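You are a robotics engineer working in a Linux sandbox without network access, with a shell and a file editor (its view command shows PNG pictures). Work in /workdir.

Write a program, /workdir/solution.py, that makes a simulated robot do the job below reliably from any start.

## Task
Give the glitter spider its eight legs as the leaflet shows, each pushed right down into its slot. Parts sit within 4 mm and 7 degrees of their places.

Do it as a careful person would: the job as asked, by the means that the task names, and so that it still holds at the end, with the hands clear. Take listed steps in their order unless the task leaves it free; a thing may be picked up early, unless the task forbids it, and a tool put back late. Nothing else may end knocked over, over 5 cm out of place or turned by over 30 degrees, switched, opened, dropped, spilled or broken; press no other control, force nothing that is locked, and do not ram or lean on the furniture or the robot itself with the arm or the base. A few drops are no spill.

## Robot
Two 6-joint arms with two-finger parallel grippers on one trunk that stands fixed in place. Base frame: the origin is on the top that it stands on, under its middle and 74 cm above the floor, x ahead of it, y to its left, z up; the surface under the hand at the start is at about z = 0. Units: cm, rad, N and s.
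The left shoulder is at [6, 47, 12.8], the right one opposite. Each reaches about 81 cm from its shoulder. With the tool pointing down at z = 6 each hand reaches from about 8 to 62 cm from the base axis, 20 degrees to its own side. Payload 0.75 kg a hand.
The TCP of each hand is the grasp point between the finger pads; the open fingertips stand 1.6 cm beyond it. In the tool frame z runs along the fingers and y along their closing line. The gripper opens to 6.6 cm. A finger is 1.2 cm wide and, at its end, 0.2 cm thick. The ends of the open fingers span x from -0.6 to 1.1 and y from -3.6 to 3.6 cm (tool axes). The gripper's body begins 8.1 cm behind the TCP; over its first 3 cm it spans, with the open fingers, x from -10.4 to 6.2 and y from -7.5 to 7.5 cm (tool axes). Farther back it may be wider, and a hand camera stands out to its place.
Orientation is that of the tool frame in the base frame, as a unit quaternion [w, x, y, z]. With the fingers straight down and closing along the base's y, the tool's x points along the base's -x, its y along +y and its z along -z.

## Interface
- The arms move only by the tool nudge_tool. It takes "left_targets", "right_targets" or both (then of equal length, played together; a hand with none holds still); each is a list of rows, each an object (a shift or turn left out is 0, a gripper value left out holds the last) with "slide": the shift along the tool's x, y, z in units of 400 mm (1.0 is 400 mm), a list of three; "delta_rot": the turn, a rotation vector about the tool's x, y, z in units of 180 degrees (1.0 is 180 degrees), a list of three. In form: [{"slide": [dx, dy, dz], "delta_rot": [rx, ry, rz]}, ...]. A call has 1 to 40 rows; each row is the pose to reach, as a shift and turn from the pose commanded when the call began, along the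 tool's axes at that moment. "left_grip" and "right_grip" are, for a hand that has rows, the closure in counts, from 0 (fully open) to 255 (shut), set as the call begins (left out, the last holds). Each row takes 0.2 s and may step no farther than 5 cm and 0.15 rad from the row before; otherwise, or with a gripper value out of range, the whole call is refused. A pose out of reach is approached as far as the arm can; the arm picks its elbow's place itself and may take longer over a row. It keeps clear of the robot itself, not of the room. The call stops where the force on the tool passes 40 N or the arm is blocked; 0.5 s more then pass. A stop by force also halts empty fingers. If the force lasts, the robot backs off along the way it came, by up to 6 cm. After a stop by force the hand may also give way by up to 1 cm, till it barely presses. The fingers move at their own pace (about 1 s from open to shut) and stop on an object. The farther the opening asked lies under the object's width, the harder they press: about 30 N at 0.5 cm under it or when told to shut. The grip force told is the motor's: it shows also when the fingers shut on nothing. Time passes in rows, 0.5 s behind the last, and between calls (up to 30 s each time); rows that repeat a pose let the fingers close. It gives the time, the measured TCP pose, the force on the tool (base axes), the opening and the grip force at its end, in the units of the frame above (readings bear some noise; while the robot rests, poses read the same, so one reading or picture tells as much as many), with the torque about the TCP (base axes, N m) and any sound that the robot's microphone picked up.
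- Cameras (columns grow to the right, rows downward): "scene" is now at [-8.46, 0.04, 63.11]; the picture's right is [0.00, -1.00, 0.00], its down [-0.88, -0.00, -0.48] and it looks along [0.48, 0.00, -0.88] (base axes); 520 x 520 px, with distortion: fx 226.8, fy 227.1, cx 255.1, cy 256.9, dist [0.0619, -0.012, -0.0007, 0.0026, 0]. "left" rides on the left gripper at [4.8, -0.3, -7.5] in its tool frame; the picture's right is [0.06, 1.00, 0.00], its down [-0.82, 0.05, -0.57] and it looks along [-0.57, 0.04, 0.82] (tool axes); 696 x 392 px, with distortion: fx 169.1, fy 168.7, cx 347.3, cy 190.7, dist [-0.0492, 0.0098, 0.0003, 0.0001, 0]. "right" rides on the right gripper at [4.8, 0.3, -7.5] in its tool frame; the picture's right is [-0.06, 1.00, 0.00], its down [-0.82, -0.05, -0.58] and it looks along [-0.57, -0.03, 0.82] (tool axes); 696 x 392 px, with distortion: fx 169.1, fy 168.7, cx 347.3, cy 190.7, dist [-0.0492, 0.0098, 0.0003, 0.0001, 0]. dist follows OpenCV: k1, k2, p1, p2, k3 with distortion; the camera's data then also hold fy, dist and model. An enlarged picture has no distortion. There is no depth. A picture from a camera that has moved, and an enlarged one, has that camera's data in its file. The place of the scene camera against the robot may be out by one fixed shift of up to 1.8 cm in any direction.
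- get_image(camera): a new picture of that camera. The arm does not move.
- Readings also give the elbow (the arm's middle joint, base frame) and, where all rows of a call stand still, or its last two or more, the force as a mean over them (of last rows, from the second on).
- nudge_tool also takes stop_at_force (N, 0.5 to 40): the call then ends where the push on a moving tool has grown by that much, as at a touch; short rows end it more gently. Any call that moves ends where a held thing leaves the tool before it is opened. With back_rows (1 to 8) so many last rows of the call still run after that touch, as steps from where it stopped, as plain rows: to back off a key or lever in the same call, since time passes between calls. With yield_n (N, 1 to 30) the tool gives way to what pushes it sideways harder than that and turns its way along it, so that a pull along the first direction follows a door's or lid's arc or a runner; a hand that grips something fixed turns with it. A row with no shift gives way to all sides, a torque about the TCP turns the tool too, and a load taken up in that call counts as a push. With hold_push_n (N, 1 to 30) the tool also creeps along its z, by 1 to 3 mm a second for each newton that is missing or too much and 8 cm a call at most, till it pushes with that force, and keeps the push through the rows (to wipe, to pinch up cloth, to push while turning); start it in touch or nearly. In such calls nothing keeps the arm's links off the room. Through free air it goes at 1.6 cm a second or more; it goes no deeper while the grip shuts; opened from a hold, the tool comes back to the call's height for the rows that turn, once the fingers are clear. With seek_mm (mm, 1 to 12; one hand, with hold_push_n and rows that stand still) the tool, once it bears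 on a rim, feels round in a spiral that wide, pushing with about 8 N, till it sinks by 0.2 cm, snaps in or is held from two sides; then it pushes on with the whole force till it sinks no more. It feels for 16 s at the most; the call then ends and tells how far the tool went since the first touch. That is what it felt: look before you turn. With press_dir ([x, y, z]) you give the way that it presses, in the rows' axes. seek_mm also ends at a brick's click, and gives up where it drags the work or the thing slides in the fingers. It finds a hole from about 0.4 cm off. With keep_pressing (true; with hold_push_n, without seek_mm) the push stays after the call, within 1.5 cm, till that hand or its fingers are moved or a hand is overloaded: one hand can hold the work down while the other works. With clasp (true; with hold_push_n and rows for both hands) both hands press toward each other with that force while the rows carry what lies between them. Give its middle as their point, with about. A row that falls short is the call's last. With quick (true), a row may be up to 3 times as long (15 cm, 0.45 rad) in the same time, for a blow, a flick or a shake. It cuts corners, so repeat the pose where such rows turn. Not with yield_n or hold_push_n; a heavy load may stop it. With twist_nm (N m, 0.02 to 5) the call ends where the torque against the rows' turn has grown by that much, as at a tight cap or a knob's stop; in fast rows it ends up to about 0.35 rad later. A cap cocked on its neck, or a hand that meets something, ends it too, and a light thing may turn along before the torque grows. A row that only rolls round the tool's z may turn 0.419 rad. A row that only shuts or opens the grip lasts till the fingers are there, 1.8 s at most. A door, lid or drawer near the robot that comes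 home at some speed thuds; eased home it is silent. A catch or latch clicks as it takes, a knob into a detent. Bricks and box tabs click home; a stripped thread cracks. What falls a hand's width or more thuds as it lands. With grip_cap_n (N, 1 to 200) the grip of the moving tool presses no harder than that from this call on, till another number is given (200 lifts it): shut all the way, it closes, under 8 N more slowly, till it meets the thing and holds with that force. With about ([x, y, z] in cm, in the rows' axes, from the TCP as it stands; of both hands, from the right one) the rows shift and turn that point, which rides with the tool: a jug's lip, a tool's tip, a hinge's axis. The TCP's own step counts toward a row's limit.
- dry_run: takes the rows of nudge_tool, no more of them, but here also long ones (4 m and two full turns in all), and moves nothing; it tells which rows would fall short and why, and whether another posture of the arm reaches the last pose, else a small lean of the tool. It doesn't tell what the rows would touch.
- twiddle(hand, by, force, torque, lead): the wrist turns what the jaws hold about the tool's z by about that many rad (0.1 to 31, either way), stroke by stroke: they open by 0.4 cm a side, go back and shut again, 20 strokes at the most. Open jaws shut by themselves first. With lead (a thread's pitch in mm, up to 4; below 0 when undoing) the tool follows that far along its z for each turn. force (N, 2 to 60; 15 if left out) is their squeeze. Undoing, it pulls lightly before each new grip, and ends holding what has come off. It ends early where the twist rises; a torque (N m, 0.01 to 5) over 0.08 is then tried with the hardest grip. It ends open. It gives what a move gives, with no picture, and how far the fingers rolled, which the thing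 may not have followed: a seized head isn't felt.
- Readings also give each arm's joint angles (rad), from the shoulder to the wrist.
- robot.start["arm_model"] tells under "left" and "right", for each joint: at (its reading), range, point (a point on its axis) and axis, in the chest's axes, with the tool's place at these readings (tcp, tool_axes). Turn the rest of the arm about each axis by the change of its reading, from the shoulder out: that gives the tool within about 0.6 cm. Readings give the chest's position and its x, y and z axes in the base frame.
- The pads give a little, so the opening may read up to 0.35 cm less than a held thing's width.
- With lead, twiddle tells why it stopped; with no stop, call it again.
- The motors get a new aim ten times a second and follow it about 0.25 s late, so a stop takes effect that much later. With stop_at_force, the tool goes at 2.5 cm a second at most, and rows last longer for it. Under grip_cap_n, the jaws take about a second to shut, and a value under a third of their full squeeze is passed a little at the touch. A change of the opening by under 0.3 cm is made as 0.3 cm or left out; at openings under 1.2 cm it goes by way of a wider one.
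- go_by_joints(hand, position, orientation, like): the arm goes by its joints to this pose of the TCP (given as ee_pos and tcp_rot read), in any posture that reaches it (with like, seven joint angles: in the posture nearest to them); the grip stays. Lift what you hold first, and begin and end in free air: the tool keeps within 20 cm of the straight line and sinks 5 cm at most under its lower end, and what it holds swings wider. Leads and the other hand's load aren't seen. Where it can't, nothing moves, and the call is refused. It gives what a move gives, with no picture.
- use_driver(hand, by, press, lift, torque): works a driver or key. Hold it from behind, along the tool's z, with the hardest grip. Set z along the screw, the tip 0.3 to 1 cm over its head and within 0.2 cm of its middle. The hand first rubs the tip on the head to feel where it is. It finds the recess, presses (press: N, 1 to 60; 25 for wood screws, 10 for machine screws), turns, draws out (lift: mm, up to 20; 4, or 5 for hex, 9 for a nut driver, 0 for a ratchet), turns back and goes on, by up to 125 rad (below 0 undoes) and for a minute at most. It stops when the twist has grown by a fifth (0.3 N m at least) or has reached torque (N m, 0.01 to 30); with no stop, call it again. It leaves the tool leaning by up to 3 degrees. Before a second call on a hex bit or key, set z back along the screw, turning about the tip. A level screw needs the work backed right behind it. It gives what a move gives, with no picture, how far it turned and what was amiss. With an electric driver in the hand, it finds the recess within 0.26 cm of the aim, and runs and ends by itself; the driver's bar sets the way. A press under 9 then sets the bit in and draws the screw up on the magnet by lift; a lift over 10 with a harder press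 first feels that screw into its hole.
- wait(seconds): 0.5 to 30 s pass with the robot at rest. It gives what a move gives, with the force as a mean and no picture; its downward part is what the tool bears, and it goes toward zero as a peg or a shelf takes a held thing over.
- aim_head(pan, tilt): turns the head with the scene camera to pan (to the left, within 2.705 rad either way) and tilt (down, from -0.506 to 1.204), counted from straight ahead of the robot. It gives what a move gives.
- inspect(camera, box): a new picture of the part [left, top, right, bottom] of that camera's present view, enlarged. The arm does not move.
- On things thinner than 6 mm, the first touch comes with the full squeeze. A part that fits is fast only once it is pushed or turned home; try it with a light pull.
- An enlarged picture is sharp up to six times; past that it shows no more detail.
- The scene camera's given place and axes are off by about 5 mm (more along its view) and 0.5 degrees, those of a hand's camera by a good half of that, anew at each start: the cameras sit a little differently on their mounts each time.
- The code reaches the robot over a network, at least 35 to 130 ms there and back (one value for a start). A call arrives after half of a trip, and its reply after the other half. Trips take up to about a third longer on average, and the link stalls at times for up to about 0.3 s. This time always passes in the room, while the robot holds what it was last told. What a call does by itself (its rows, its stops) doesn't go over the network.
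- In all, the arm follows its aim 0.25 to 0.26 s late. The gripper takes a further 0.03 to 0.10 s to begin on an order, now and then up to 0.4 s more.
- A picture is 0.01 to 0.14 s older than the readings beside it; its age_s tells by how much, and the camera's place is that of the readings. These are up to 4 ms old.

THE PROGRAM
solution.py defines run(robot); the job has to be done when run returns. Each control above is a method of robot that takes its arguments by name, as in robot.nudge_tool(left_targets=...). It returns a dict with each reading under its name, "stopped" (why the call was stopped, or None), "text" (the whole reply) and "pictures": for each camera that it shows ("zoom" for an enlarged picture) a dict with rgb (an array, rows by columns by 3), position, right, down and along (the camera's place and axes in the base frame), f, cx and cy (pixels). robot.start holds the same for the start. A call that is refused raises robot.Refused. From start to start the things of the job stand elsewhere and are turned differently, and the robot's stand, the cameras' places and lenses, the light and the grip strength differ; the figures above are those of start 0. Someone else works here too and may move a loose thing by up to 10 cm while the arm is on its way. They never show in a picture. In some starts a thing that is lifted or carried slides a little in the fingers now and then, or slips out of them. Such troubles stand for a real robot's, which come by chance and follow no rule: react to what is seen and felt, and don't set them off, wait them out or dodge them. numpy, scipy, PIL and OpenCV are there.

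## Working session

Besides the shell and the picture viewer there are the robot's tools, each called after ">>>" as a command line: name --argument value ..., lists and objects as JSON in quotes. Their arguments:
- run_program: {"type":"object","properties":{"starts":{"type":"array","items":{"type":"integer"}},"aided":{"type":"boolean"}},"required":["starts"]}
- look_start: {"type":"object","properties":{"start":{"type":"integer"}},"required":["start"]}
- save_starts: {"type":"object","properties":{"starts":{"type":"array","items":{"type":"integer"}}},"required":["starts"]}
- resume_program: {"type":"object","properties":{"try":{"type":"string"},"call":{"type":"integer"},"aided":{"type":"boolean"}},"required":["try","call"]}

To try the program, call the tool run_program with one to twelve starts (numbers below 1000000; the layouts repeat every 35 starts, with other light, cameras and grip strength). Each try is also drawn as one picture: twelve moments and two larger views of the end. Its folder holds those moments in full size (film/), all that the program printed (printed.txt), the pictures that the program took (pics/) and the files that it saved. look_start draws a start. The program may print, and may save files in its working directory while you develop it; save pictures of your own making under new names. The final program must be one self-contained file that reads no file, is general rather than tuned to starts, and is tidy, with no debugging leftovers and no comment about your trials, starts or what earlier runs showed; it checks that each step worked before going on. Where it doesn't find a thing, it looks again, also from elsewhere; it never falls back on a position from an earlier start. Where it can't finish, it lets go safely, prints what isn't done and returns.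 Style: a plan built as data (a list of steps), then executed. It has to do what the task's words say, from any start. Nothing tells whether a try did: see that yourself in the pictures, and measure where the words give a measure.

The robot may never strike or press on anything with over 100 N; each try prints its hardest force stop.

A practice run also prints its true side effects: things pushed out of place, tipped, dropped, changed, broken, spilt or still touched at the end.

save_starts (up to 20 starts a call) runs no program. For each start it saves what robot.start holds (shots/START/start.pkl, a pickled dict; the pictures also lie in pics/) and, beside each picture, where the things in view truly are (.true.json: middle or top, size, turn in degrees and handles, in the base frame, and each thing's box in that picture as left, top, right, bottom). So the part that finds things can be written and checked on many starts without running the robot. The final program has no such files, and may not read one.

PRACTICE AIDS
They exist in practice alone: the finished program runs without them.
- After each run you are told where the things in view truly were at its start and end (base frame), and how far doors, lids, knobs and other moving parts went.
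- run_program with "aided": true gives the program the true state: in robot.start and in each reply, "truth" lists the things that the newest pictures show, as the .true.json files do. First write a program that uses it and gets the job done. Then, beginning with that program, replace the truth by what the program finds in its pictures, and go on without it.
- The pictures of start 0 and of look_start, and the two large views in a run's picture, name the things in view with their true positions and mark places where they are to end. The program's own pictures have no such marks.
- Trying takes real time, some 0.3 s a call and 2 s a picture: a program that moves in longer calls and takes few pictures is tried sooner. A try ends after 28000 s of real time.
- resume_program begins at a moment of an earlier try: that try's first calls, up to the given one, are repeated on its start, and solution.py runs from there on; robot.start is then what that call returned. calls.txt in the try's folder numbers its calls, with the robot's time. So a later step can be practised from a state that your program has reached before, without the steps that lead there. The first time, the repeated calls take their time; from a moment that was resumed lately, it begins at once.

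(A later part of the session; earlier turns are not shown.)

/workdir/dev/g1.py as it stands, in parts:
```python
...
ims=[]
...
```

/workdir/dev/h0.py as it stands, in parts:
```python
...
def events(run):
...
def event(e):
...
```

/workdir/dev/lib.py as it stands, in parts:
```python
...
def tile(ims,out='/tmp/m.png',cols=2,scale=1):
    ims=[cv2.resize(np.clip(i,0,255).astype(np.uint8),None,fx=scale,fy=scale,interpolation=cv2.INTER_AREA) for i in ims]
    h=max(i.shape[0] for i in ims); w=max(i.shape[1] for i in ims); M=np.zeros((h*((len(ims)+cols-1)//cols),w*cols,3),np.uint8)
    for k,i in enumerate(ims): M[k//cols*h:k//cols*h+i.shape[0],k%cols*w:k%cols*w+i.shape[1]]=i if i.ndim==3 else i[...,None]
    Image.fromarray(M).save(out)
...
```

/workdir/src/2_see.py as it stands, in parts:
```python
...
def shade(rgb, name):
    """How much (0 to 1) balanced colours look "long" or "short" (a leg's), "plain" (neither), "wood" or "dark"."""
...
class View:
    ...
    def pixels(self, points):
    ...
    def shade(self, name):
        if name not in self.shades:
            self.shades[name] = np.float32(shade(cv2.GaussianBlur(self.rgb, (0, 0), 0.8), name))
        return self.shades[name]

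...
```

```bash
cd /workdir && sed -n 1,420p src/5_job.py
```

```text
# ---------------------------------------------------------------------------------------- the job

TRAVEL_HEIGHT = 25.0  # of the tool: a held leg's foot then passes over the legs on the boards
OUTLOOKS = [((24, 36, 27), (0, 1.0)), ((13, 31, 30), (.15, .85))]  # where the hands wait, the head's pan and tilt
TOP_RIM = ring(BODY_RADIUS, np.arange(12) * 30 * DEG)
ATTEMPTS = 10


def swing(load):
    """How far a leg's foot has swung down in the fingers."""
    return np.arctan2(load.pose[2, 0], -load.pose[0, 0])


def hull(leg):
    return place(leg.pose, np.r_[upright(OUTLINE[leg.kind], -1), upright(OUTLINE[leg.kind], 1)])


class Job:
    def __init__(self, robot):
        self.link = Link(robot)
        self.scene = SceneCamera(self.link)
        self.arms = {side: Arm(self.link, side) for side in SIDES}
        self.fitted, self.pressed, self.calibrated = [], [], []
        self.body, self.legs, self.planner = None, [], None
        self.stands, self.untouched = [], []  # the legs as they stood in the boards, and those no hand has gone for
        self.known, self.tried = None, []  # what lies round a fallen leg, and where a hand has gone for it
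        self.makeshift = False  # whether the leg in hand is held otherwise than by the thigh hold

    def holder(self):
        return next((arm for arm in self.arms.values() if arm.load), None)

    # Looking

    def rise(self, arm):
        here = arm.tool()
        if here[2, 3] < TRAVEL_HEIGHT - 1.5:
            arm.move(raised(here, min(6, TRAVEL_HEIGHT - here[2, 3])), pace=2)
            arm.move(arm.within_reach(raised(here, TRAVEL_HEIGHT - here[2, 3])))

    def park(self, arm, which=0):
        """Straight up and then aside, out of the scene camera's way."""
        x, y, z = OUTLOOKS[which][0]
        target = hand(x, y * arm.sign, z, bearing_from(arm.side, np.array([x, y * arm.sign])))
        self.rise(arm)
        if np.linalg.norm(arm.tool()[:3, 3] - target[:3, 3]) > 2.5:
            arm.move(target, pace=4)

    def clear_view(self, which):
        for arm in self.arms.values():
            self.park(arm, which)
        self.scene.aim(*OUTLOOKS[which][1])

    def sight_spider(self, guess):
        """The body's pose near the guess, or None, and the scene camera's picture of it."""
        view = self.scene.look(place(guess, np.r_[TOP_RIM * 3.2 - (0, 0, 3), TOP_RIM * 2.2 + (0, 0, 9)]))
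        yaws = heading(guess) + np.arange(-6, 6.1, 1.5) * DEG
        score, guess = find_body([view], *around(guess, 1.5), self.fitted, yaws=yaws, cell=.15)
        match = fit(spider_edges(self.fitted), [view], guess, (1, 1, 1.5, .002, .002, .03), (8, 5, 3, 2.5))
        dbg("scene body", score, match.count, match.share)  #dbg
        if score < .5 or match.count < 25 or match.share < .4:
            return None, view
        way = match.pose[:3, 3] - view.pose[:3, 3] if self.scene.shift.any() else np.array([0, 0, 1.0])
        way *= (BODY_TOP - match.pose[2, 3]) / way[2]
        view.pose[:3, 3] += way
        if not self.scene.shift.any():
            self.scene.shift += way
        return level(*(match.pose[:3, 3] + way), heading(match.pose)), view

    def survey(self):
        """Finds the body, the loose legs and the free table; looks from elsewhere if something is missed."""
        holder, best = self.holder(), None
        for which in range(len(OUTLOOKS)):
            self.clear_view(which)
            views = [self.scene.look(corners((27, y, 5), (24, 22, 5))) for y in (-33, 0, 33)]
            before = self.scene.shift.copy()
            score, guess = find_body(views, (4, 52), (-30, 30), self.fitted)
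            body = self.sight_spider(guess)[0] if score > .45 else None
            if body is None:
                continue
            for view in views:
                view.pose[:3, 3] += self.scene.shift - before
            held = holder.held() if holder else []
            legs = [leg for leg in find_legs(views, (4, 56), (-50, 50), seated_legs(body, self.fitted) + held)
                    if np.linalg.norm(leg.pose[:2, 3] - body[:2, 3]) > 6
                    and (not self.stands or any(distance_between(leg, other) < 3 for other in self.untouched))]
            if best is None or len(legs) >= len(self.legs):
                best, self.body, self.legs = which, body, legs
                self.planner = Planner(Table(views, body, self.fitted), self.fitted, legs + held,
                                       holder and holder.side)
            dbg_survey(self)  #dbg
            if len(legs + held + self.fitted) >= len(SLOTS):
                break
        if best is None:
            raise Setback("the body is not to be seen")

    def sight_body(self, arm, doubt, tilt=0.02):
        """Finds the body anew with a hand's camera, within the doubt of where it was."""
        held = arm.held()
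        tabs = [place(leg.pose, corners((0, 0, 0), 1.4)) for leg in held if doubt < 1]
        view = arm.look(np.concatenate([place(self.body, TOP_RIM * (1.05 + doubt / BODY_RADIUS))] + tabs))
        guesses, loose = [self.body], max(doubt, .2)
        if doubt >= 1:
            heights = self.body[2, 3] + np.linspace(-10, 10, 1 + 2 * int(tilt * 20)) * tilt * (tilt > .05)
            yaws = heading(self.body) + np.arange(-5, 5.1) * doubt * DEG
            guesses.append(find_body([view], *around(self.body, doubt), self.fitted, heights, yaws, .15)[1])
        match = best_fit(spider_edges(self.fitted, moved(inverse(self.body), held), root_only=True), [view], guesses,
                         (loose, loose, max(loose / 3, 15 * tilt), tilt, tilt, .05 * loose))
        dbg("sight body", doubt, match.count, match.share, offset(self.body, match.pose) * U)  #dbg
        if match.count < 35 or match.share < .45:
            raise Setback(f"the {arm.side} hand does not see the body where it was")
        self.body = match.pose
        return view

    def sight_leg(self, arm, leg, doubt):
        """Finds a standing leg anew with a hand's camera."""
        knee = upright(SPINE[leg.kind])[2]
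        view = arm.look(place(leg.pose, np.r_[corners((0, 0, 0), 1.2 + doubt), corners(knee, .8 + doubt / 2)]))
        guesses = [leg.pose]
        if doubt >= 1:
            stances = [level(yaw=turn) @ pose(leg.pose[:3, :3], (0, 0, leg.pose[2, 3]))
                       for turn in np.arange(-12, 12.1, 1.5) * DEG]
            guesses.append(scan([view], leg_marks(leg.kind), stances, *around(leg.pose, doubt), .12)[0][1])
        match = best_fit(leg_edges(leg.kind), [view], [guess @ level(x) for guess in guesses for x in (0, .6)],
                         (.5, .5, .05, .003, .002, .05), (24, 16, 10, 6, 4, 2.5))
        dbg("sight leg", doubt, match.count, match.share, offset(leg.pose, match.pose) * U)  #dbg
        if match.count < 30 or match.share < .45:
            raise Setback(f"the {arm.side} hand does not see the {leg.kind} leg where it was")
        return Leg(leg.kind, match.pose)

    def sight_load(self, arm, spread=(.08, .1, .6, .02, .25, .04), bare_tab=True, view=None):
        """Measures how the leg lies in the fingers, where it may have slid down or swung about their tips."""
        leg, tip = arm.held()[0], arm.tool() @ FINGERTIP
        on_tip = inverse(tip) @ leg.pose
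        measure = joined([(leg_edges(leg.kind, bare_tab), on_tip)])
        reaches = (6, 4, 2.5) if view else (40, 24, 14, 8, 4, 2.5)
        for swings in ((-.1, .4), (0, .6, 1.2)):
            tips = [tip @ pitched(angle) for angle in swings]
            views = [view or arm.look(np.concatenate([hull(Leg(leg.kind, frame @ on_tip)) for frame in tips]))]
            match = best_fit(measure, views, tips if len(tips) > 2 else [tip], spread, reaches)
            if match.share > .5 or view or not bare_tab:
                break
        dbg("sight load", match.count, match.share, offset(tip, match.pose) * U, "swing", swing(Leg(0, inverse(arm.tool()) @ match.pose @ on_tip)) / DEG, dbg_tilt(arm))  #dbg
        if match.count < 25 or match.share < .4:
            raise Setback(f"the {arm.side} hand does not see the leg in its fingers")
        arm.load = Leg(leg.kind, inverse(arm.tool()) @ match.pose @ on_tip)

    # Getting ready

    def calibrate(self, arm, rolls=(0, 80, 150, -70)):
        """Learns an arm's errors by looking at the slots with the hand turned several ways."""
        before, sightings = self.body, []
        middle = before[:2, 3]
        for roll in rolls:
            yaw = bearing_from(arm.side, middle) + roll * DEG * arm.sign
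            arm.move(arm.within_reach(hand(*(middle + 2 * np.array([np.cos(yaw), np.sin(yaw)])), 17, yaw)))
            if not sightings:
                self.sight_body(arm, 4, tilt=.15)
            view = self.sight_body(arm, 1.5 if sightings else .3, tilt=.1)
            sightings.append((arm.reading(), arm.sense("joint angles"), inverse(view.pose) @ self.body))
            self.body, misfit = arm.learn(sightings, before)
        dbg("calibrated", arm.side, misfit, arm.errors[:6] / DEG, arm.errors[6:9], offset(before, self.body) * U)  #dbg
        self.park(arm)
        after = self.sight_spider(before)[0]
        if after is None or np.abs(offset(before, after)[:2]).max() > .3 or misfit > 2.5:
            arm.errors[:] = 0
            raise Setback("the body did not lie still while the arm looked at it")
        self.scene.shift[:2] += (self.body[:2, 3] - before[:2, 3]) / (1 + len(self.calibrated))

    def get_to_know(self, side):
        self.survey()
        self.make_room()
        self.calibrate(self.arms[side])
        self.calibrated.append(side)

    def hold_for_sliding(self, spots):
        """The best way (arm, hold in the body frame, width) for a free hand to slide the body along these spots."""
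        holds = [(seat(slot) @ hand(1.6, 0, 5.3, 0), LEG_THICKNESS) for slot in self.fitted]
        if not any(abs(slot.bearing) < 50 * DEG for slot in self.fitted):
            holds += [(hand(HEAD[0], 0, -.3, yaw), 2 * HEAD_RADIUS) for yaw in ((np.pi,) if holds else (0, np.pi))]
        ways = []
        for (hold, width), arm in itertools.product(holds, self.arms.values()):
            xy, yaw = carried(spots, hold[:2, 3]), spots[:, 2] + heading(hold) + np.pi
            roll = np.abs(np.unwrap(wrap(yaw - bearing_from(arm.side, xy)))).max()
            margin = arm_margin(arm.side, xy, yaw).min()
            if not arm.load and margin > -3 and roll < EASY_ROLL:
                ways.append((min(margin, 6) - roll + (arm.side in self.calibrated) + width, arm, hold, width))
        return max(ways, key=lambda way: way[0])[1:] if ways else None

    def make_room(self):
        """Slides the body till both arms reach its slots and the legs have room."""
        for _ in range(3):
            here = spot_of(self.body)
            dbg("ease", self.planner.ease(here[None])[0])  #dbg
            if self.planner.ease(here[None])[0] > (0.3 if self.calibrated else 1.2):
                return
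            for spot in itertools.islice(self.planner.better_spots(here), 200):
                way = self.hold_for_sliding(np.linspace(here, spot, 8))
                if way:
                    self.slide_body(*way, level(spot[0], spot[1], BODY_TOP, spot[2]))
                    self.survey()
                    break
            else:
                return

    def take_hold(self, arm, hold, width):
        """Grips the spider at a hold in the body frame, where it is this wide."""
        arm.grip(6.6 if width > 1 else 1.5)
        arm.move(arm.within_reach(raised(self.body @ hold, TRAVEL_HEIGHT - BODY_TOP - hold[2, 3])))
        for height, doubt in ((12 if self.fitted and width > 1 else 9, 2), (4.5, 1)):
            arm.move(arm.within_reach(raised(self.body @ hold, height)), pace=1.5, stop_at_force=20)
            self.sight_body(arm, doubt)
            self.body = level(*self.body[:3, 3], heading(self.body))
            arm.settle(arm.within_reach(raised(self.body @ hold, height)), .2)
        arm.move(self.body @ hold, pace=.6, stop_at_force=15)
        arm.settle(self.body @ hold, .2)
        if abs(arm.grip(0) - width + .1) > .4:
            raise Setback("the fingers missed the spider")

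    def slide_body(self, arm, hold, width, target):
        dbg("slide", arm.side, width, spot_of(self.body) * [1, 1, 57.3], spot_of(target) * [1, 1, 57.3])  #dbg
        if not arm.errors.any():
            shift = self.scene.shift.copy()
            self.calibrate(arm, rolls=(0, 70, -70))
            target = level(*(self.scene.shift - shift)) @ target
        self.take_hold(arm, hold, width)
        end = raised(target, self.body[2, 3] - BODY_TOP) @ hold
        arm.move(raised(end, .2 if width > 1 else 0), pace=.8)
        arm.move(end)
        self.let_go(arm, 6.6 if width > 1 else 1.4)

    # Taking a leg

    def let_go(self, arm, width):
        arm.load = None
        arm.grip(width)
        here = arm.tool()
        for back in (1, 2.5, 6):
            arm.move(here @ level(z=-back), pace=back / 3)

    def fetch(self, slot):
        """The arm for this slot, with a leg for it held by the thigh."""
        self.survey()
        if not self.stands:
            self.stands = self.untouched = self.legs
        if self.makeshift or sum(leg.kind == slot.kind for leg in self.planner.legs + self.fitted) < len(SLOTS) / 2:
            self.recover(slot)
        self.make_room()
        if self.holder():
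            return self.holder()
        side = self.planner.next_side(spot_of(self.body))
        legs = [leg for leg in self.legs if leg.kind == slot.kind]
        if not legs:
            raise Setback(f"no {slot.kind} leg is to be seen")
        leg = next((leg for leg in legs if nearer_side(leg.pose) == side), legs[0])
        arm, hold = self.arms[nearer_side(leg.pose)], thigh_hold(slot)
        arm.grip(2.8)
        arm.move(arm.within_reach(raised(leg.pose @ hold, TRAVEL_HEIGHT - leg.pose[2, 3] - hold[2, 3])))
        arm.move(raised(leg.pose @ hold, 11.5 - hold[2, 3]), pace=1.5)
        self.untouched = [other for other in self.untouched if distance_between(leg, other) > 3]
        leg = self.sight_leg(arm, leg, 2.5)
        arm.move(raised(leg.pose @ hold, 2), pace=1.5, stop_at_force=20)
        self.draw(arm, leg, hold)
        return arm

    def draw(self, arm, leg, hold):
        """Takes a standing leg that is between the open fingers, and lifts it."""
        leg = self.sight_leg(arm, leg, .5)
        arm.move(leg.pose @ hold, pace=.5)
        arm.settle(leg.pose @ hold, .15)
        dbg("at leg", offset(leg.pose @ hold, arm.tool()) * U)  #dbg
        width = arm.grip(0)
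        if abs(width - LEG_THICKNESS + .1) > .25:
            raise Setback(f"the fingers closed to {width:.2f} cm, not on the leg")
        here = arm.tool()
        arm.load, self.makeshift = Leg(leg.kind, inverse(here) @ leg.pose), False
        self.sight_load(arm, (.3, .1, .2, .02, .002, .05), bare_tab=False)
        for height in (1, 2, 3):
            arm.move(raised(here, height), pace=.35)
        self.rise(arm)

    def stand(self, arm):
        """Stands the held leg on the free table and loosens the grip: the foot lands first and swings it level."""
        self.rise(arm)
        load = arm.load
        foot = upright(OUTLINE[load.kind])[OUTLINE[load.kind][:, 1].argmin()]
        lean = np.arctan2(foot[2] + TAB_DEPTH, foot[0] + .7)
        stance = self.planner.free_stance(arm.side, self.body, arm.held()[0].pose) @ level(z=2.05) @ pitched(lean)
        tip = (inverse(load.pose) @ FINGERTIP)[:3, 3]
        targets = [hand(*place(stance @ pitched(angle, foot), tip), heading(stance)) @ inverse(FINGERTIP)
                   for angle in np.linspace(max(swing(load) - lean, 0), 0, 5)]
        arm.move(arm.within_reach(raised(targets[0], TRAVEL_HEIGHT - targets[0][2, 3])))
        arm.move(raised(targets[0], 2), pace=1.5)
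        for target in targets:
            arm.move(target, pace=.5)
        arm.load = None
        arm.grip(1.3)
        return Leg(load.kind, stance)

    def has_slipped(self, arm):
        """Whether the leg has swung too far to go in, or has slid so far that the fingertips are near its edge."""
        self.sight_load(arm)
        x, _, z = (inverse(arm.load.pose) @ FINGERTIP)[:3, 3]
        inside = cv2.pointPolygonTest(np.float32(OUTLINE[arm.load.kind]), (x, z), True)
        dbg("  inside", inside)  #dbg
        return abs(swing(arm.load)) > 12 * DEG or inside < 0

    # Getting back a leg that has fallen

    def locate(self, kind, spot, known):
        """The leg that lies near the spot, or None, from a hand's pictures on four sides of it."""
        arm, views = self.arms["left" if spot[1] > 0 else "right"], []
        for x, y in ((-1, -9), (-9, 0), (-1, 9), (5, 0)):
            xy = place(level(*spot, bearing_from(arm.side, spot[:2])), (x, y, 0))[:2]
            for middle in (np.zeros(2), shoulder(arm.side)):
                xy = middle + (xy - middle) * max(1, 17 / np.linalg.norm(xy - middle))
            arm.move(arm.within_reach(hand(*xy, TRAVEL_HEIGHT, bearing_from(arm.side, xy))))
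            views.append(arm.look(corners(spot + (0, 0, 2), (11, 11, 4.5))))
        matches = [fit_stray(views, guess, known, .7, (14, 10, 6, 4, 2.5))
                   for guess in stray_guesses(views, kind, known, spot)]
        match = max(matches, key=lambda match: match.count, default=Fit(None, 0, 0))
        dbg("located", match.count, match.share, match.count and dbg_stray(Leg(kind, match.pose)))  #dbg
        return Leg(kind, match.pose) if match.count > 80 and match.share > .3 else None

    def recover(self, slot):
        if not self.holder():
            self.retrieve(slot)
        while self.holder() and self.makeshift:
            self.hand_over(slot)
        self.survey()

    def retrieve(self, slot):
        """Looks for a leg that is neither in a board nor in the spider, and picks it up if a hand can get at it."""
        self.known = known = Known(self.body, self.legs + seated_legs(self.body, self.fitted), self.stands, None)
        for which in range(len(OUTLOOKS)):
            self.clear_view(which)
            views = [self.scene.look(corners((24, y, 3), (34, 22, 3))) for y in (-42, 0, 42)]
            self.known = known = known._replace(leaflet=find_leaflet(views))
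            views += [arm.look(corners((*arm.tool()[:2, 3], 0), (25, 25, 0))) for arm in self.arms.values()]
            for spot in stray_spots(views, slot.kind, known):
                leg = self.locate(slot.kind, spot, known)
                self.clear_view(which)
                if leg:
                    return self.pick_up(slot, leg)

    def pick_up(self, slot, leg):
        arms = sorted(self.arms.values(), key=lambda arm: -arm.sign * leg.pose[1, 3])
        for hold, arm in itertools.product(ranked_holds(slot, leg, self.known, self.tried), arms):
            if all(arm.reaches(leg.pose @ hold.pose @ level(z=-back)) for back in (0, 4)):
                start = leg.pose @ hold.pose @ level(z=-14)
                dbg("pick", arm.side, hold.width, hold.risk, (leg.pose @ hold.pose)[:3, 2:].T, hold.pose[:3, 2:].T)  #dbg
                arm.move(arm.within_reach(raised(start, max(0, TRAVEL_HEIGHT - start[2, 3]))))
                self.tried.append(leg.pose @ hold.pose)
                self.take(arm, slot, leg, hold)
                here = arm.tool()
                for height in (1, 3):
                    arm.move(raised(here, height) if self.makeshift else here @ level(z=-height), pace=.5)
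                return self.rise(arm)

    def sight_stray(self, arm, leg, doubt, views):
        """Finds a leg in any pose anew, from these views and a new one."""
        views.append(arm.look(np.concatenate([hull(leg) + corner for corner in corners(0, doubt / 2)])))
        if len(views) > 1:
            leg = Leg(leg.kind, fit_stray(views[-1:], leg, self.known, .2, (20, 12, 7, 4)).pose)
        match = fit_stray(views[-2:], leg, self.known, doubt, (40, 24, 14, 8, 4, 2.5)[3 * (len(views) > 1):])
        dbg("sight stray", match.count, match.share, offset(leg.pose, match.pose) * U, dbg_stray(Leg(leg.kind, match.pose)))  #dbg
        if match.count < 15 or match.share < .2:
            raise Setback(f"the {arm.side} hand does not see the fallen leg where it was")
        return Leg(leg.kind, match.pose)

    def close_in(self, arm, target, rest):
        """Goes on along the fingers till the tool is at the target or the fingertips rest lightly on something."""
        for _ in range(10):
            axes, miss = arm.tool()[:3, :3], offset(arm.tool(), target)[:3]
            push = (rest - arm.sense("wrist_force")) @ axes[:, 2]
            if push > 6:
                arm.shift(axes[:, 2] * (4 - push) / 25)
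            if push > 6 or miss[2] < .1:
                break
            arm.shift(axes @ (*.7 * miss[:2], min(miss[2], .4)))
        dbg("at stray", miss * 10, push)  #dbg

    def take(self, arm, slot, leg, hold):
        """Comes up to a hold along the fingers, looking as it goes, and grips."""
        arm.grip(hold.width + SLACK)
        try:
            views = []
            for back, doubt in ((14, 1), (7, .5), (2.8, .3)):
                arm.move(arm.within_reach(leg.pose @ hold.pose @ level(z=-back)), pace=1.5, stop_at_force=20)
                leg = self.sight_stray(arm, leg, doubt, views)
            arm.move(leg.pose @ hold.pose @ level(z=-2.2))
            rest = arm.sense("wrist_force")
            for opening in (hold.width + .5, 0):
                self.close_in(arm, leg.pose @ hold.pose, rest)
                width = arm.grip(opening)
            dbg("width", width, hold.width)  #dbg
            if abs(width - hold.width + .1) > .3:
                raise Setback(f"the fingers closed to {width:.2f} cm, not on the leg")
        except Setback:
            self.let_go(arm, 3.3)
            raise
        arm.load = Leg(leg.kind, inverse(arm.tool()) @ leg.pose)
        self.makeshift = not np.allclose(hold.pose, thigh_hold(slot))
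        if not self.makeshift:
            self.sight_load(arm, (.2, .2, .2, .05, .01, .05), bare_tab=False)

    def hand_over(self, slot):
        """Passes the held leg to a better hold of the other hand; where there is none, lays it on the free table."""
        giver, taker = sorted(self.arms.values(), key=lambda arm: not arm.load)
        with contextlib.suppress(Setback):
            giver.load = moved(inverse(giver.tool()), [self.sight_stray(giver, giver.held()[0], .5, [])])[0]
        given = inverse(giver.load.pose)
        for hold in aims(slot):
            dbg("margin", handover_margins(hold, given[None])[0])  #dbg
            for meeting in meetings(given, hold.pose, giver.sign) if handover_margins(hold, given[None]) > 0 else ():
                start = meeting @ hold.pose @ level(z=-14)
                if giver.reaches(meeting @ given) and taker.reaches(meeting @ hold.pose) and taker.reaches(start):
                    giver.move(meeting @ given)
                    taker.move(start)
                    self.take(taker, slot, giver.held()[0], hold)
                    self.let_go(giver, 3.3)
```

```bash
cd /workdir && sed -n 421,900p src/5_job.py
```

```text
                    return self.park(giver)
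        self.lay_down(giver)
        raise Setback("the leg could not be handed over")

    def lay_down(self, arm):
        self.rise(arm)
        stance = self.planner.free_stance(arm.side, self.body, arm.held()[0].pose)
        turned = hand(0, 0, 0, heading(stance))
        points = place(turned, np.r_[hull(arm.load), FINGERTIP[None, :3, 3]])
        target = level(*place(stance, (4, 0, 0))[:2] - points.mean(0)[:2], -points[:, 2].min()) @ turned
        arm.move(arm.within_reach(raised(target, TRAVEL_HEIGHT - target[2, 3])))
        arm.move(raised(target, 2), pace=1.5, stop_at_force=20)
        arm.move(target, pace=.5)
        self.let_go(arm, 3.3)

    # Fitting a leg

    def tool_over(self, arm, slot, height):
        return self.body @ seat(slot) @ level(z=height) @ inverse(arm.load.pose)

    def miss(self, arm, slot):
        """The twist from the slot's seat to the held leg, with the shift taken at the tip of its tab."""
        tip = level(z=-TAB_DEPTH)
        return offset(self.body @ seat(slot) @ tip, arm.held()[0].pose @ tip)

    def steer(self, arm, slot, down, aim=(0, 0), lean=True):
        """Takes back most of the sideways miss, and the lean, while going down by this much."""
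        miss, axes = self.miss(arm, slot), (self.body @ seat(slot))[:3, :3]
        way = axes @ np.r_[.7 * (aim - miss[:2]), -down]
        turn = axes @ (-miss[3:] * lean)
        arm.shift(way + np.cross(turn, arm.tool()[:3, 3] - place(arm.held()[0].pose, (0, 0, -TAB_DEPTH))), turn)

    def line_up(self, arm, slot):
        """Brings the tab to just over its slot; gives up if the leg has slipped in the fingers."""
        for height, doubt in ((16, 3), (7, 1)):
            if self.has_slipped(arm):
                return False
            arm.move(arm.within_reach(self.tool_over(arm, slot, height)))
            self.sight_body(arm, doubt)
        arm.move(self.tool_over(arm, slot, 5), pace=1)
        self.steer(arm, slot, .8)
        if self.has_slipped(arm):
            return False
        self.sight_load(arm, (.03, .05, .05, .01, .05, .01), view=self.sight_body(arm, .2, tilt=.01))
        for _ in range(8):
            miss = self.miss(arm, slot)
            dbg("  hover", miss * U)  #dbg
            if miss[2] < TAB_DEPTH + .65 and np.abs(miss[:2]).max() < .12:
                break
            self.steer(arm, slot, np.clip(miss[2] - TAB_DEPTH - .45, 0, .5), lean=np.abs(miss[3:]).max() > DEG)
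        return True

    def enter(self, arm, slot, rest):
        """Taps with the tab till it is in the mouth of its slot."""
        taps = 0
        for _ in range(24):
            miss, push = self.miss(arm, slot), arm.sense("wrist_force")[2] - rest
            dbg("  enter", miss * U, push)  #dbg
            if miss[2] < TAB_DEPTH - .5:
                return True
            taps += push > 6
            aim = .03 * taps * np.array([np.cos(2.4 * taps), np.sin(2.4 * taps)])
            self.steer(arm, slot, -push / 12 if push > 6 else .35, aim, lean=False)
        return False

    def push_home(self, arm, slot, rest):
        """Goes down till the leg bears firmly, then takes the push off again."""
        for _ in range(12):
            arm.shift([0, 0, -.5])
            height, push = self.miss(arm, slot)[2], arm.sense("wrist_force")[2] - rest
            dbg("  down", self.miss(arm, slot) * U, arm.sense("wrist_force"))  #dbg
            if push > (12 if height < .35 else 20) or height < -.4:
                break
        for _ in range(6):
            push = arm.sense("wrist_force")[2] - rest
            if push < 3:
                break
            arm.shift([0, 0, min(push / 16, 1.2)])
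            dbg("  up", self.miss(arm, slot) * U, arm.sense("wrist_force"))  #dbg

    def tab_is_in(self, arm, slot):
        """Whether the held leg stands in its slot; if the camera can't tell, the arm's readings decide."""
        with contextlib.suppress(Setback):
            self.sight_body(arm, .5)
            self.sight_load(arm, bare_tab=False)
        miss = self.miss(arm, slot)
        dbg("  in?", miss * U)  #dbg
        return miss[2] < TAB_DEPTH - .45 and np.abs(miss[:2]).max() < .6

    def insert(self, arm, slot):
        for _ in range(6):
            if not self.line_up(arm, slot):
                self.draw(arm, self.stand(arm), thigh_hold(slot))
                continue
            rest = arm.sense("wrist_force")[2]
            if self.enter(arm, slot, rest):
                self.push_home(arm, slot, rest)
            if self.tab_is_in(arm, slot):
                self.fitted.append(slot)
                return self.let_go(arm, 1.4)
            arm.move(raised(arm.tool(), 4), pace=.5)
        raise Setback(f"the tab does not go into the {slot.name} slot")

    def press_down(self, slot, in_body):
        """Takes a leg that stands high or askew in its slot, sets it straight and pushes it home."""
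        hold = in_body @ hand(1.6, 0, 5.3, 0)
        there = self.body @ hold
        arm = self.arms[max(SIDES, key=lambda side: arm_margin(side, there[:2, 3], heading(there) + np.pi))]
        self.take_hold(arm, hold, LEG_THICKNESS)
        try:
            arm.load = Leg(slot.kind, inverse(arm.tool()) @ self.body @ in_body)
            rest = arm.sense("wrist_force")[2]
            self.steer(arm, slot, 0)
            self.push_home(arm, slot, rest)
        finally:
            self.let_go(arm, 1.4)

    def check_seats(self):
        """Looks whether each fitted leg is there, straight and right down; pushes one that is not."""
        for arm in self.arms.values():
            self.park(arm)
        body, view = self.sight_spider(self.body)
        if body is None:
            self.survey()
            body, view = self.sight_spider(self.body)
        if body is None:
            raise Setback("the spider is not to be seen")
        self.body = body
        for slot in self.fitted:
            home = body @ seat(slot)
            match, *higher = [fit(seat_edges(slot, self.fitted), [view], home @ level(z=z) @ pitched(angle),
                                  (.006, .01, .4, .02, .008, .03), (6, 4, 2.5))
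                              for z, angle in ((0, 0), (.7, 0), (1.2, .1), (1.7, .1))]
            match = max([match] + [other for other in higher if other.count > 1.5 * match.count], key=lambda m: m.count)
            miss, spine = offset(home, match.pose), place(match.pose, upright(along(SPINE[slot.kind], 20)))
            if slot == self.fitted[-1] or len(self.fitted) == 8 or miss[2] > .25: dbg("seat", slot.name, match.count, match.share, miss * U)  #dbg
            if match.share < .25 and sample(view.shade(slot.kind), view.pixels(spine)[None]).mean() < .2:
                self.fitted.remove(slot)
                raise Setback(f"the {slot.name} leg is not in its slot")
            if (miss[2] > .4 or np.linalg.norm(miss[3:]) > 6 * DEG) and self.pressed.count(slot) < 2:
                self.pressed.append(slot)
                self.press_down(slot, inverse(body) @ match.pose)
                raise Setback(f"the {slot.name} leg was not right down")

    def add_leg(self, slot):
        for due in SLOTS[:SLOTS.index(slot) + 1]:
            if due not in self.fitted:
                self.insert(self.fetch(due), due)
        self.check_seats()

    # After a setback

    def draw_back(self):
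        """Forgets a leg that has left the fingers, and lets go of anything that was not meant to be carried."""
        for arm in self.arms.values():
            if arm.load and arm.sense("width") < .4:
                arm.load = None
            if not arm.load and arm.sense("gripper_force") > 5:
                self.let_go(arm, 6.6 if arm.sense("width") > 2 else 1.4)

    def give_up(self):
        self.draw_back()
        for arm in self.arms.values():
            if arm.load:
                self.lay_down(arm)
            self.park(arm)


PLAN = [("get_to_know", "left"), ("get_to_know", "right")] + [("add_leg", slot) for slot in SLOTS]


def carry_out(job, step, argument):
    for _ in range(ATTEMPTS):
        try:
            job.draw_back()
            getattr(job, step)(argument)
            return True
        except Setback as setback:
            print(f"Setback: {str(setback)[:70]}.")
            dbg("SETBACK", setback)  #dbg
    return False


def run(robot):
    job = Job(robot)
    _D['job'] = job  #dbg
    for step, argument in PLAN:
        dbg("==", step, argument)  #dbg
        if not carry_out(job, step, argument):
            with contextlib.suppress(Setback):
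                job.give_up()
            undone = [slot.name for slot in SLOTS if slot not in job.fitted or slot == argument]
            print(f"Not done: the {', '.join(undone)} leg(s).")
            return
    print("All eight legs are in.")
```

```bash
cd /workdir && cat dev/h0.py && cat dev/x2.py && cat src/dbg.py && cat dev/lib.py
```

```text
from lib import *
import re,lib
C={'long':(5.29,0,2.82),'short':(4.1,0,1.7)}
def events(run):
    out=[]
    for d in sorted(glob.glob(f'/workdir/runs/{run}_*'),key=lambda d:int(re.search(r'start(\d+)',d)[1])):
        kind=None; spots=None
        for l in open(d+'/dbg.txt'):
            m=re.search(r"kind='(\w+)'",l); kind=m[1] if m else kind
            m=re.match(r'\[(\d+)\] spots \[(.*?)\]',l)
            if m: spots=list(np.array(m[2].split(),float).reshape(-1,2))
            m=re.match(r'\[(\d+)\] located',l)
            if m: out.append((d,int(m[1]),kind,np.r_[spots.pop(0),2.5]))
    return out
RS={}
def event(e):
    d,n,kind,spot=e; R=RS.setdefault(d,None) or Run(d); RS[d]=R
    ns=[k for k in sorted(R.P) if k<=n][-4:]; views=[R.view(k) for k in ns]; st=R.state(n)
    scene=[k for k in sorted(R.P) if k<ns[0] and R.by[k]['args'].get('camera')=='scene' and R.by[k]['name']=='inspect'][-3:]
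    th=list({tuple(t['centre']):t for k in scene+ns for t in R.truth(k) or [] if 'leg' in t['name']}.values())
    s=int(d.split('start')[-1]); stands=truth(s)[1]; legs=[]; strays=[]
    seated=seated_legs(st['body'],st['fitted'])
    for t in th:
        k=t['name'].split()[0]; c=np.array(t['centre'])
        if any(l.kind==k and np.linalg.norm(place(l.pose,C[k])-c)<1.8 for l in seated) and t.get('tilt',0)<5: continue
        if any(l.kind==k and np.linalg.norm(place(l.pose,C[k])[:2]-c[:2])<2 and abs(place(l.pose,C[k])[2]-c[2])<.15 for l in stands): legs.append(Leg(k,level(*c,t['yaw']*DEG)@level(*-np.array(C[k]))))
        elif k==kind and np.linalg.norm(c[:2]-spot[:2])<13: strays.append(t)
    return views,kind,spot,Known(st['body'],legs+seated,stands,None),(strays[0] if strays else None)
if __name__=='__main__':
    E=events(sys.argv[1]); ims=[]
    for i in (map(int,sys.argv[2:]) if sys.argv[2:] else range(len(E))):
        views,kind,spot,known,t=event(E[i])
        gs=stray_guesses(views,kind,known,spot); fs=[fit_stray(views,g,known,.7,(14,10,6,4,2.5)) for g in gs]
        f=max(fs,key=lambda f:f.count,default=None)
        ok=t and f and np.linalg.norm(place(f.pose,C[kind])-t['centre'])<1.7 and abs(np.degrees(np.arccos(f.pose[2,2]))-t.get('tilt',0))<8
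        print(i,('ok' if ok else 'BAD') if t else 'none',f and f'{f.share:.2f}',end=' | ')
        if sys.argv[2:]:
            print(E[i][:2],t and (t['centre'],t.get('tilt')))
            for g,x in zip(gs,fs): print('   ',np.round(place(g.pose,C[kind]),1),round(np.degrees(np.arccos(g.pose[2,2]))),'->',np.round(place(x.pose,C[kind]),1),round(np.degrees(np.arccos(x.pose[2,2]))),x.count)
            for v in views:
                im=draw(v,leg_edges(kind,True),f.pose,6); lo,hi=unexplained(v,kind,known); im[lo&(np.indices(lo.shape).sum(0)%3==0)]=(0,0,255); ims.append(im)
    if ims: tile(ims,cols=4,scale=.65)
def drop(job, slot, rng, how):
    rise = job.rise
    if how == "lift":
        def low(arm):
            if arm.load and not job.makeshift: arm.move(raised(arm.tool(), rng.uniform(0, 13)))
            else: rise(arm)
        job.rise = low
    try:
        arm = job.fetch(slot)
    finally:
        job.rise = rise
    if how == "spider":
        arm.move(arm.within_reach(job.tool_over(arm, slot, 16)))
        arm.move(arm.within_reach(job.tool_over(arm, slot, rng.uniform(3.5, 16))))
    if how == "transit":
        a, b = arm.tool(), arm.within_reach(job.tool_over(arm, slot, 16)); t = rng.uniform(.15, .8)
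        arm.move(hand(*(a[:3, 3] * (1 - t) + b[:3, 3] * t), heading(a) + np.pi + t * wrap(heading(b) - heading(a))))
    dbg("DROP", how, slot.kind, arm.tool()[:3, 3])
    arm.load = None; arm.grip(1.15); arm.grip(1.6)


def run(robot):
    job = Job(robot); _D['job'] = job
    rng = np.random.default_rng(int(abs(robot.start["left_ee_pos"][0] * 1000 + robot.start["right_ee_pos"][1] * 100)))
    chosen = CHOOSE(rng)
    for step, argument in PLAN[:3 + max(chosen)]:
        dbg("==", step, argument)
        if step == "add_leg" and SLOTS.index(argument) in chosen:
            try:
                drop(job, argument, rng, rng.choice(["lift", "lift", "transit", "spider"]))
            except Setback as s:
                dbg("SETBACK in drop", s)
        if not carry_out(job, step, argument):
            dbg("FAILED")
            return job.give_up()
    dbg("DONE")
import json as _json, time as _time, pickle as _pickle
U = np.array([10, 10, 10, 57.3, 57.3, 57.3])
np.set_printoptions(precision=1, suppress=True, linewidth=200)
_D = {"n": 0, "log": None, "truth": None, "t": _time.time(), "clock": 0, "job": None}
_F = open("dbg.txt", "w")
def dbg(*a):
    print(f"[{_D['n']}]", *[round(float(x), 2) if isinstance(x, (float, np.floating)) else x for x in a], flush=True, file=_F)
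def dbg_call(control, arguments, reply):
    _D["n"] += 1
    if _D["log"] is None: _D["log"] = open("log.jsonl", "w")
    if reply.get("truth") and arguments.get("camera") == "scene":
        _D["last"] = reply["truth"]
    r = {k: v for k, v in reply.items() if k not in ("pictures", "text", "truth") and "times; it" not in k}
    t = reply.get("text", "")
    extra = [l for l in t.split("\n") if l and (":" not in l or not l.startswith(("left_", "right_", "chest", "head", "clock", "left joints", "right joints")))]
    extra = [l for l in extra if "so far" not in l]
    if reply.get("truth"): _D["any"] = reply["truth"]
    if extra and control == "nudge_tool": dbg("TEXT", " | ".join(extra)[:260])
    job, st = _D["job"], None
    if job and control == "inspect":
        st = {"body": job.body, "fitted": [SLOTS.index(s) for s in job.fitted], "shift": job.scene.shift, "gain": job.scene.gain}
        arm = job.arms.get(arguments["camera"])
        if arm:
            st.update(gain=arm.gain, cam=arm.camera.pose, tool=arm.tool(), errors=arm.errors, load=arm.load and [arm.load.kind, arm.load.pose])
    _D["log"].write(_json.dumps({"n": _D["n"], "wall": round(_time.time() - _D["t"], 1), "name": control, "args": {a: (b[-1] if "targets" in a else b) for a, b in arguments.items()}, "r": r, "truth": reply.get("truth"), "st": st}, default=lambda o: np.asarray(o).tolist()) + "\n"); _D["log"].flush()
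def dbg_survey(job):
    s = ""
    for t in _D.get("last") or []:
        if "body" in t["name"]:
            a = (t["yaw"] - 90) * DEG
            s = f"true {np.array(t['centre'][:2]) + 2.15 * np.array([np.cos(a), np.sin(a)])} {wrap(a) / DEG:.0f}"
    dbg("survey", spot_of(job.body) * [1, 1, 57.3], s, "shift", job.scene.shift, " ".join(f"{l.kind[0]}({l.pose[0,3]:.0f},{l.pose[1,3]:.0f},{heading(l.pose)/DEG:.0f})" for l in job.legs), f"t={_time.time()-_D['t']:.0f}")


def dbg_tilt(arm):
    c = place(arm.held()[0].pose, (4.5, 0, 2))
    ts = sorted([t for t in _D.get("any") or [] if "leg" in t["name"]], key=lambda t: np.linalg.norm(np.array(t["centre"]) - c))
    return f"hand {np.degrees(np.arcsin(arm.tool()[2, 0])):.1f} true {ts[0].get('tilt', 0)}" if ts else ""


def dbg_stray(leg):
    c = place(leg.pose, {"long": (5.29, 0, 2.82), "short": (4.1, 0, 1.7)}[leg.kind])
    ts = sorted([t for t in _D.get("any") or [] if leg.kind in t["name"]], key=lambda t: np.linalg.norm(np.array(t["centre"]) - c))
    return f"at {c} err {c - ts[0]['centre']} tilt {np.degrees(np.arccos(leg.pose[2, 2])):.0f}/{ts[0].get('tilt', 0):.0f}" if ts else ""


import glob,time,sys,json
from util import load
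from PIL import Image
dbg=lambda *a:None
for f in sorted(glob.glob('/workdir/src/[0-9]_*.py')): exec(compile(open(f).read(),f,'exec'))
np.set_printoptions(precision=2,suppress=True,linewidth=170)
U=np.array([10,10,10,57.3,57.3,57.3])
def truth(s):
    th=json.load(open(glob.glob(f'/workdir/shots/{s%35}/pics/*scene*.true.json')[0]))['things']
    b=[t for t in th if 'body' in t['name']][0]; a=(b['yaw']-90)*DEG
    MB=level(*(np.array(b['centre'][:2])+2.15*np.array([np.cos(a),np.sin(a)])),3,a); legs=[]
    for t in th:
        if 'leg' in t['name']:
            y=t['yaw']*DEG; legs.append(Leg(t['name'].split()[0],level(*t['centre'][:2],4.2,y)@level(-(t['size'][0]/2-.98))))
    return MB,legs
def draw(v,measure,M,L=3,s=1,im=None):
    if im is None: im=cv2.resize(np.clip(v.rgb,0,255).astype(np.uint8),None,fx=s,fy=s,interpolation=cv2.INTER_CUBIC)
    e=measure(v,M,L)
    if e is not None:
        for a,b,o in zip(v.pixels(place(M,e.points)),e.pixels,e.found):
            cv2.circle(im,tuple(np.int32((a+.5)*s-.5)),1,(0,255,0) if o and np.linalg.norm(a-b)<.9 else (255,255,0) if o else (255,0,0),-1)
    return im
def tile(ims,out='/tmp/m.png',cols=2,scale=1):
    ims=[cv2.resize(np.clip(i,0,255).astype(np.uint8),None,fx=scale,fy=scale,interpolation=cv2.INTER_AREA) for i in ims]
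    h=max(i.shape[0] for i in ims); w=max(i.shape[1] for i in ims); M=np.zeros((h*((len(ims)+cols-1)//cols),w*cols,3),np.uint8)
    for k,i in enumerate(ims): M[k//cols*h:k//cols*h+i.shape[0],k%cols*w:k%cols*w+i.shape[1]]=i if i.ndim==3 else i[...,None]
    Image.fromarray(M).save(out)
def pics_of(d):
    L=[json.loads(l) for l in open(d+'/log.jsonl')]; fs=sorted(glob.glob(d+'/pics/*.png'),key=lambda f:int(f.split('/')[-1].split('_')[0]))[3:]
    ns=[l['n'] for l in L if l['name'] in ('inspect','get_image')]
    return L,dict(zip(ns,fs))

class Run:
    def __init__(s,d):
        s.d=d if d.startswith('/') else glob.glob(f'/workdir/runs/{d}')[0]; s.L,s.P=pics_of(s.d); s.by={l['n']:l for l in s.L}
    def view(s,n):
        st=s.by[n]['st']; v=View(load(s.P[n]),np.array(st['gain']))
        if 'cam' in st: v.pose=np.array(st['cam'])
        else: v.pose[:3,3]+=st['shift']
        return v
    def state(s,n):
        st=dict(s.by[n]['st'])
        for k in ('body','tool','cam'):
            if st.get(k) is not None: st[k]=np.array(st[k])
        st['fitted']=[SLOTS[i] for i in st['fitted']]
        if st.get('load'): st['load']=Leg(st['load'][0],np.array(st['load'][1]))
        return st
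    def truth(s,n): return s.by[n]['truth']
```

```bash
cd /workdir && nproc && time python3 dev/h0.py 021 31 34 46 22 2>&1 | tail -50
```

```text
2
31 BAD 0.29 | ('/workdir/runs/021_start7', 552) ([32.7, 21.1, 3.1], 97)
    [33.3 21.5  3.7] 114 -> [33.3 21.4  4.1] 111 209
    [33.6 22.1  3. ] 142 -> [33.4 21.5  3.9] 135 151
    [34.2 21.1  4. ] 131 -> [33.6 21.1  4.4] 119 143
    [34.2 22.2  3.4] 129 -> [34.  22.2  3.8] 134 138
    [33.6 21.4  2.7] 133 -> [33.6 21.3  2.8] 123 223
    [33.  20.9  2.8] 60 -> [32.9 20.7  1.6] 69 262
34 BAD 0.33 | ('/workdir/runs/021_start7', 588) ([32.7, 21.1, 3.1], 97)
    [33.5 21.5  3. ] 121 -> [33.3 21.4  4.1] 111 203
    [34.2 21.   3.7] 133 -> [33.7 21.1  4.5] 119 149
    [34.4 21.7  3. ] 130 -> [33.9 22.   4. ] 130 158
    [33.3 22.1  3.2] 142 -> [33.1 22.2  4.3] 141 124
    [33.2 21.6  2.5] 39 -> [33.2 21.   0.8] 62 273
    [33.7 21.4  3.8] 125 -> [33.7 21.3  2.7] 124 219
46 BAD 0.35 | ('/workdir/runs/021_start14', 358) ([15.4, 4.6, 0.4], 90)
    [15.6  5.9  0.7] 87 -> [15.7  4.9  0.1] 82 196
    [16.6  7.6  3.3] 149 -> [16.1  6.3  0.4] 146 215
    [15.7  5.9  1. ] 100 -> [15.7  4.9  0.3] 90 172
    [16.3  7.2  3. ] 140 -> [15.3  4.9  1.3] 105 309
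    [16.8  7.7  3.4] 120 -> [16.2  7.6  2.3] 117 108
    [15.8  5.9  1.4] 109 -> [15.7  5.   1.2] 104 121
22 BAD 0.25 | ('/workdir/runs/021_start5', 646) ([9.4, -29.8, 0.4], 90)
    [ 10.6 -28.3   3.3] 151 -> [ 11.3 -28.3   3.2] 157 206
    [ 10.3 -28.3   3.6] 111 -> [ 10.5 -28.1   2.2] 110 117
    [ 10.3 -28.3   2.7] 17 -> [  9.9 -28.2   1.6] 26 168
    [ 11.8 -28.2   3.2] 138 -> [ 12.  -28.2   3. ] 141 223
    [ 10.  -28.2   3.8] 129 -> [ 10.  -28.1   2.8] 124 132
    [ 10.9 -28.2   3.4] 137 -> [ 10.7 -28.4   3.7] 136 129
real	0m12.590s
user	0m13.257s
sys	0m0.547s
```

View /tmp/m.png

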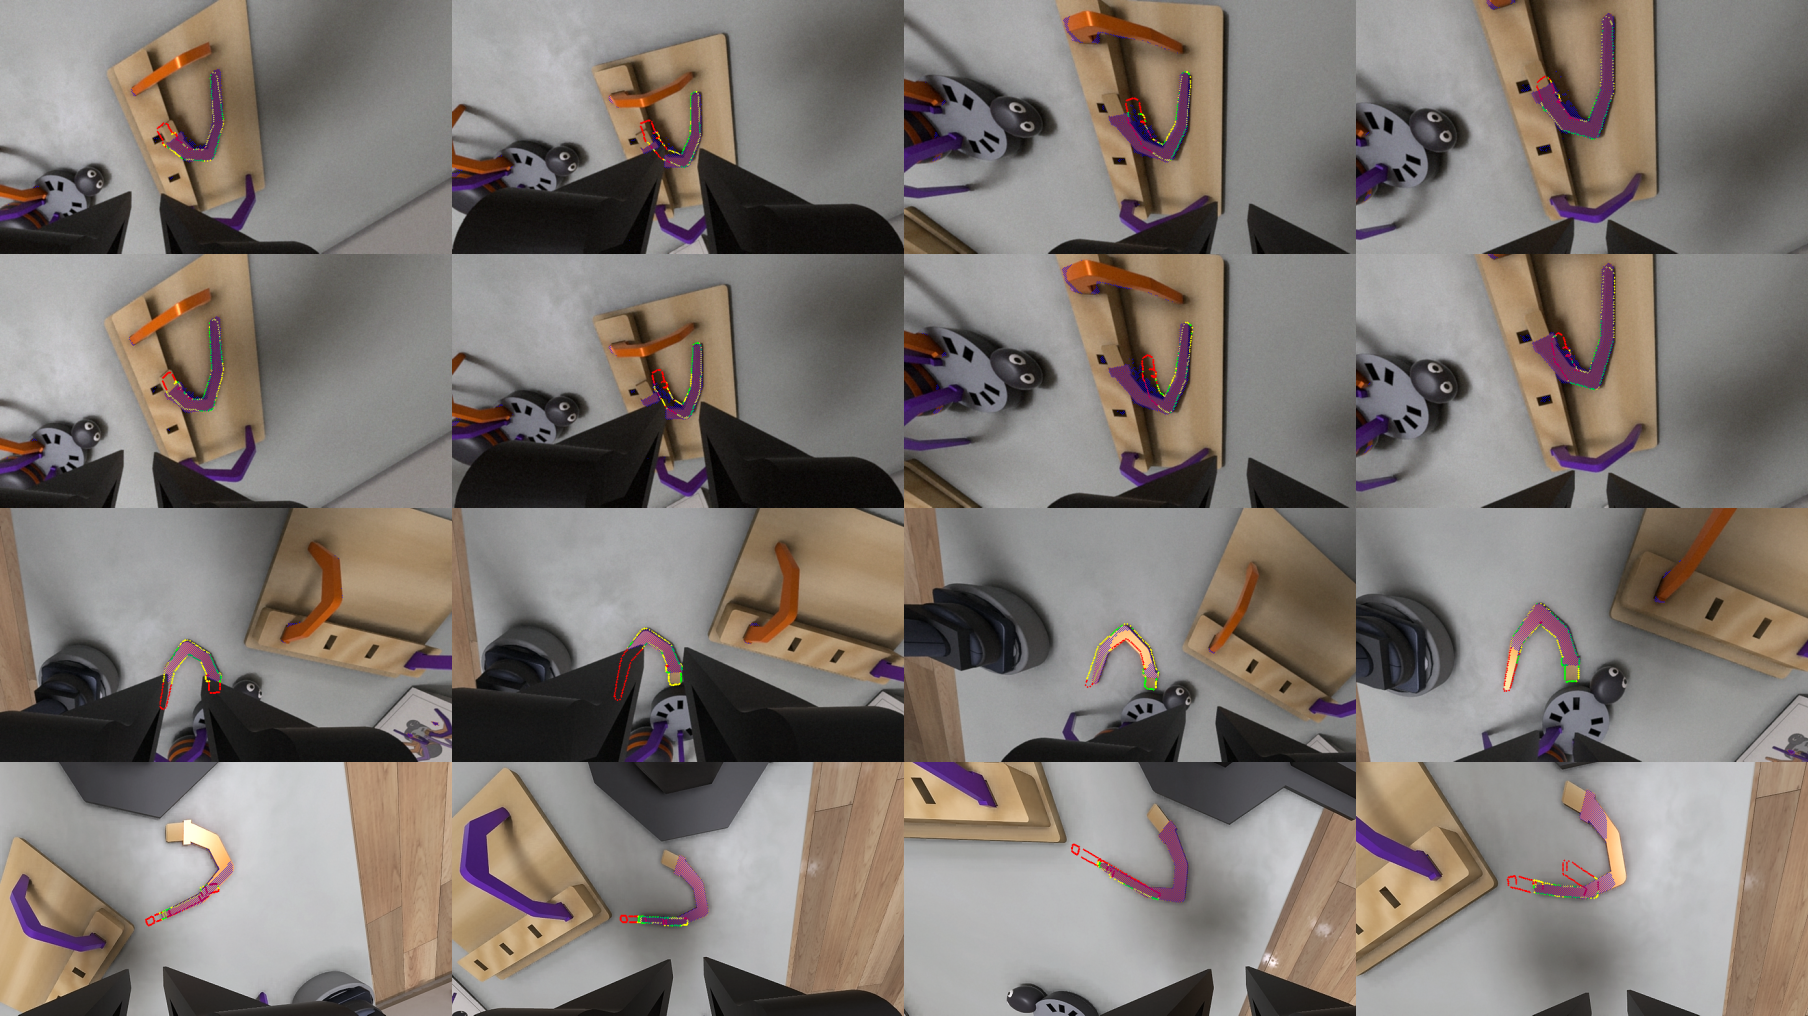

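```bash
cd /workdir && cat > dev/h1.py <<'EOF'
from h0 import *
E=events('021'); ims=[]
for i,k in ((31,2),(34,3),(22,0),(46,2)):
    views,kind,spot,known,t=event(E[i]); v=views[k]
    c=np.int32(v.pixels(np.array(t['centre']))); x0,y0=max(c[0]-110,0),max(c[1]-110,0)
    im=v.rgb[y0:y0+220,x0:x0+220]; ims.append(cv2.resize(im,None,fx=2,fy=2))
    m=(v.shade(kind)[y0:y0+220,x0:x0+220]>.5); g=cv2.GaussianBlur(v.rgb,(0,0),.8)[y0:y0+220,x0:x0+220]
    print(i,np.percentile(g[m].max(1),[1,5,10,25,50,90]), 'bright',np.percentile(g.max(2),[50,90,97,99,100]))
    ims.append(cv2.resize(np.where(m[...,None],cv2.applyColorMap(np.uint8(np.clip(g.max(2)*2,0,255)),cv2.COLORMAP_JET)[...,::-1],0).astype(np.uint8),None,fx=2,fy=2))
tile(ims,cols=4,scale=.8)
EOF
python3 dev/h1.py
```

```text
31 [ 21.55  27.44  35.04  96.71 153.16 158.76] bright [155.85 173.87 180.49 184.37 190.83]
34 [ 11.88  40.35  64.75 148.06 158.09 163.85] bright [163.36 179.4  185.34 190.12 197.59]
22 [123.85 152.32 188.65 248.92 277.24 279.84] bright [196.61 215.48 279.67 279.87 279.93]
46 [ 76.61  86.53 108.8  218.49 279.02 289.86] bright [152.89 163.52 288.32 289.91 290.28]
```

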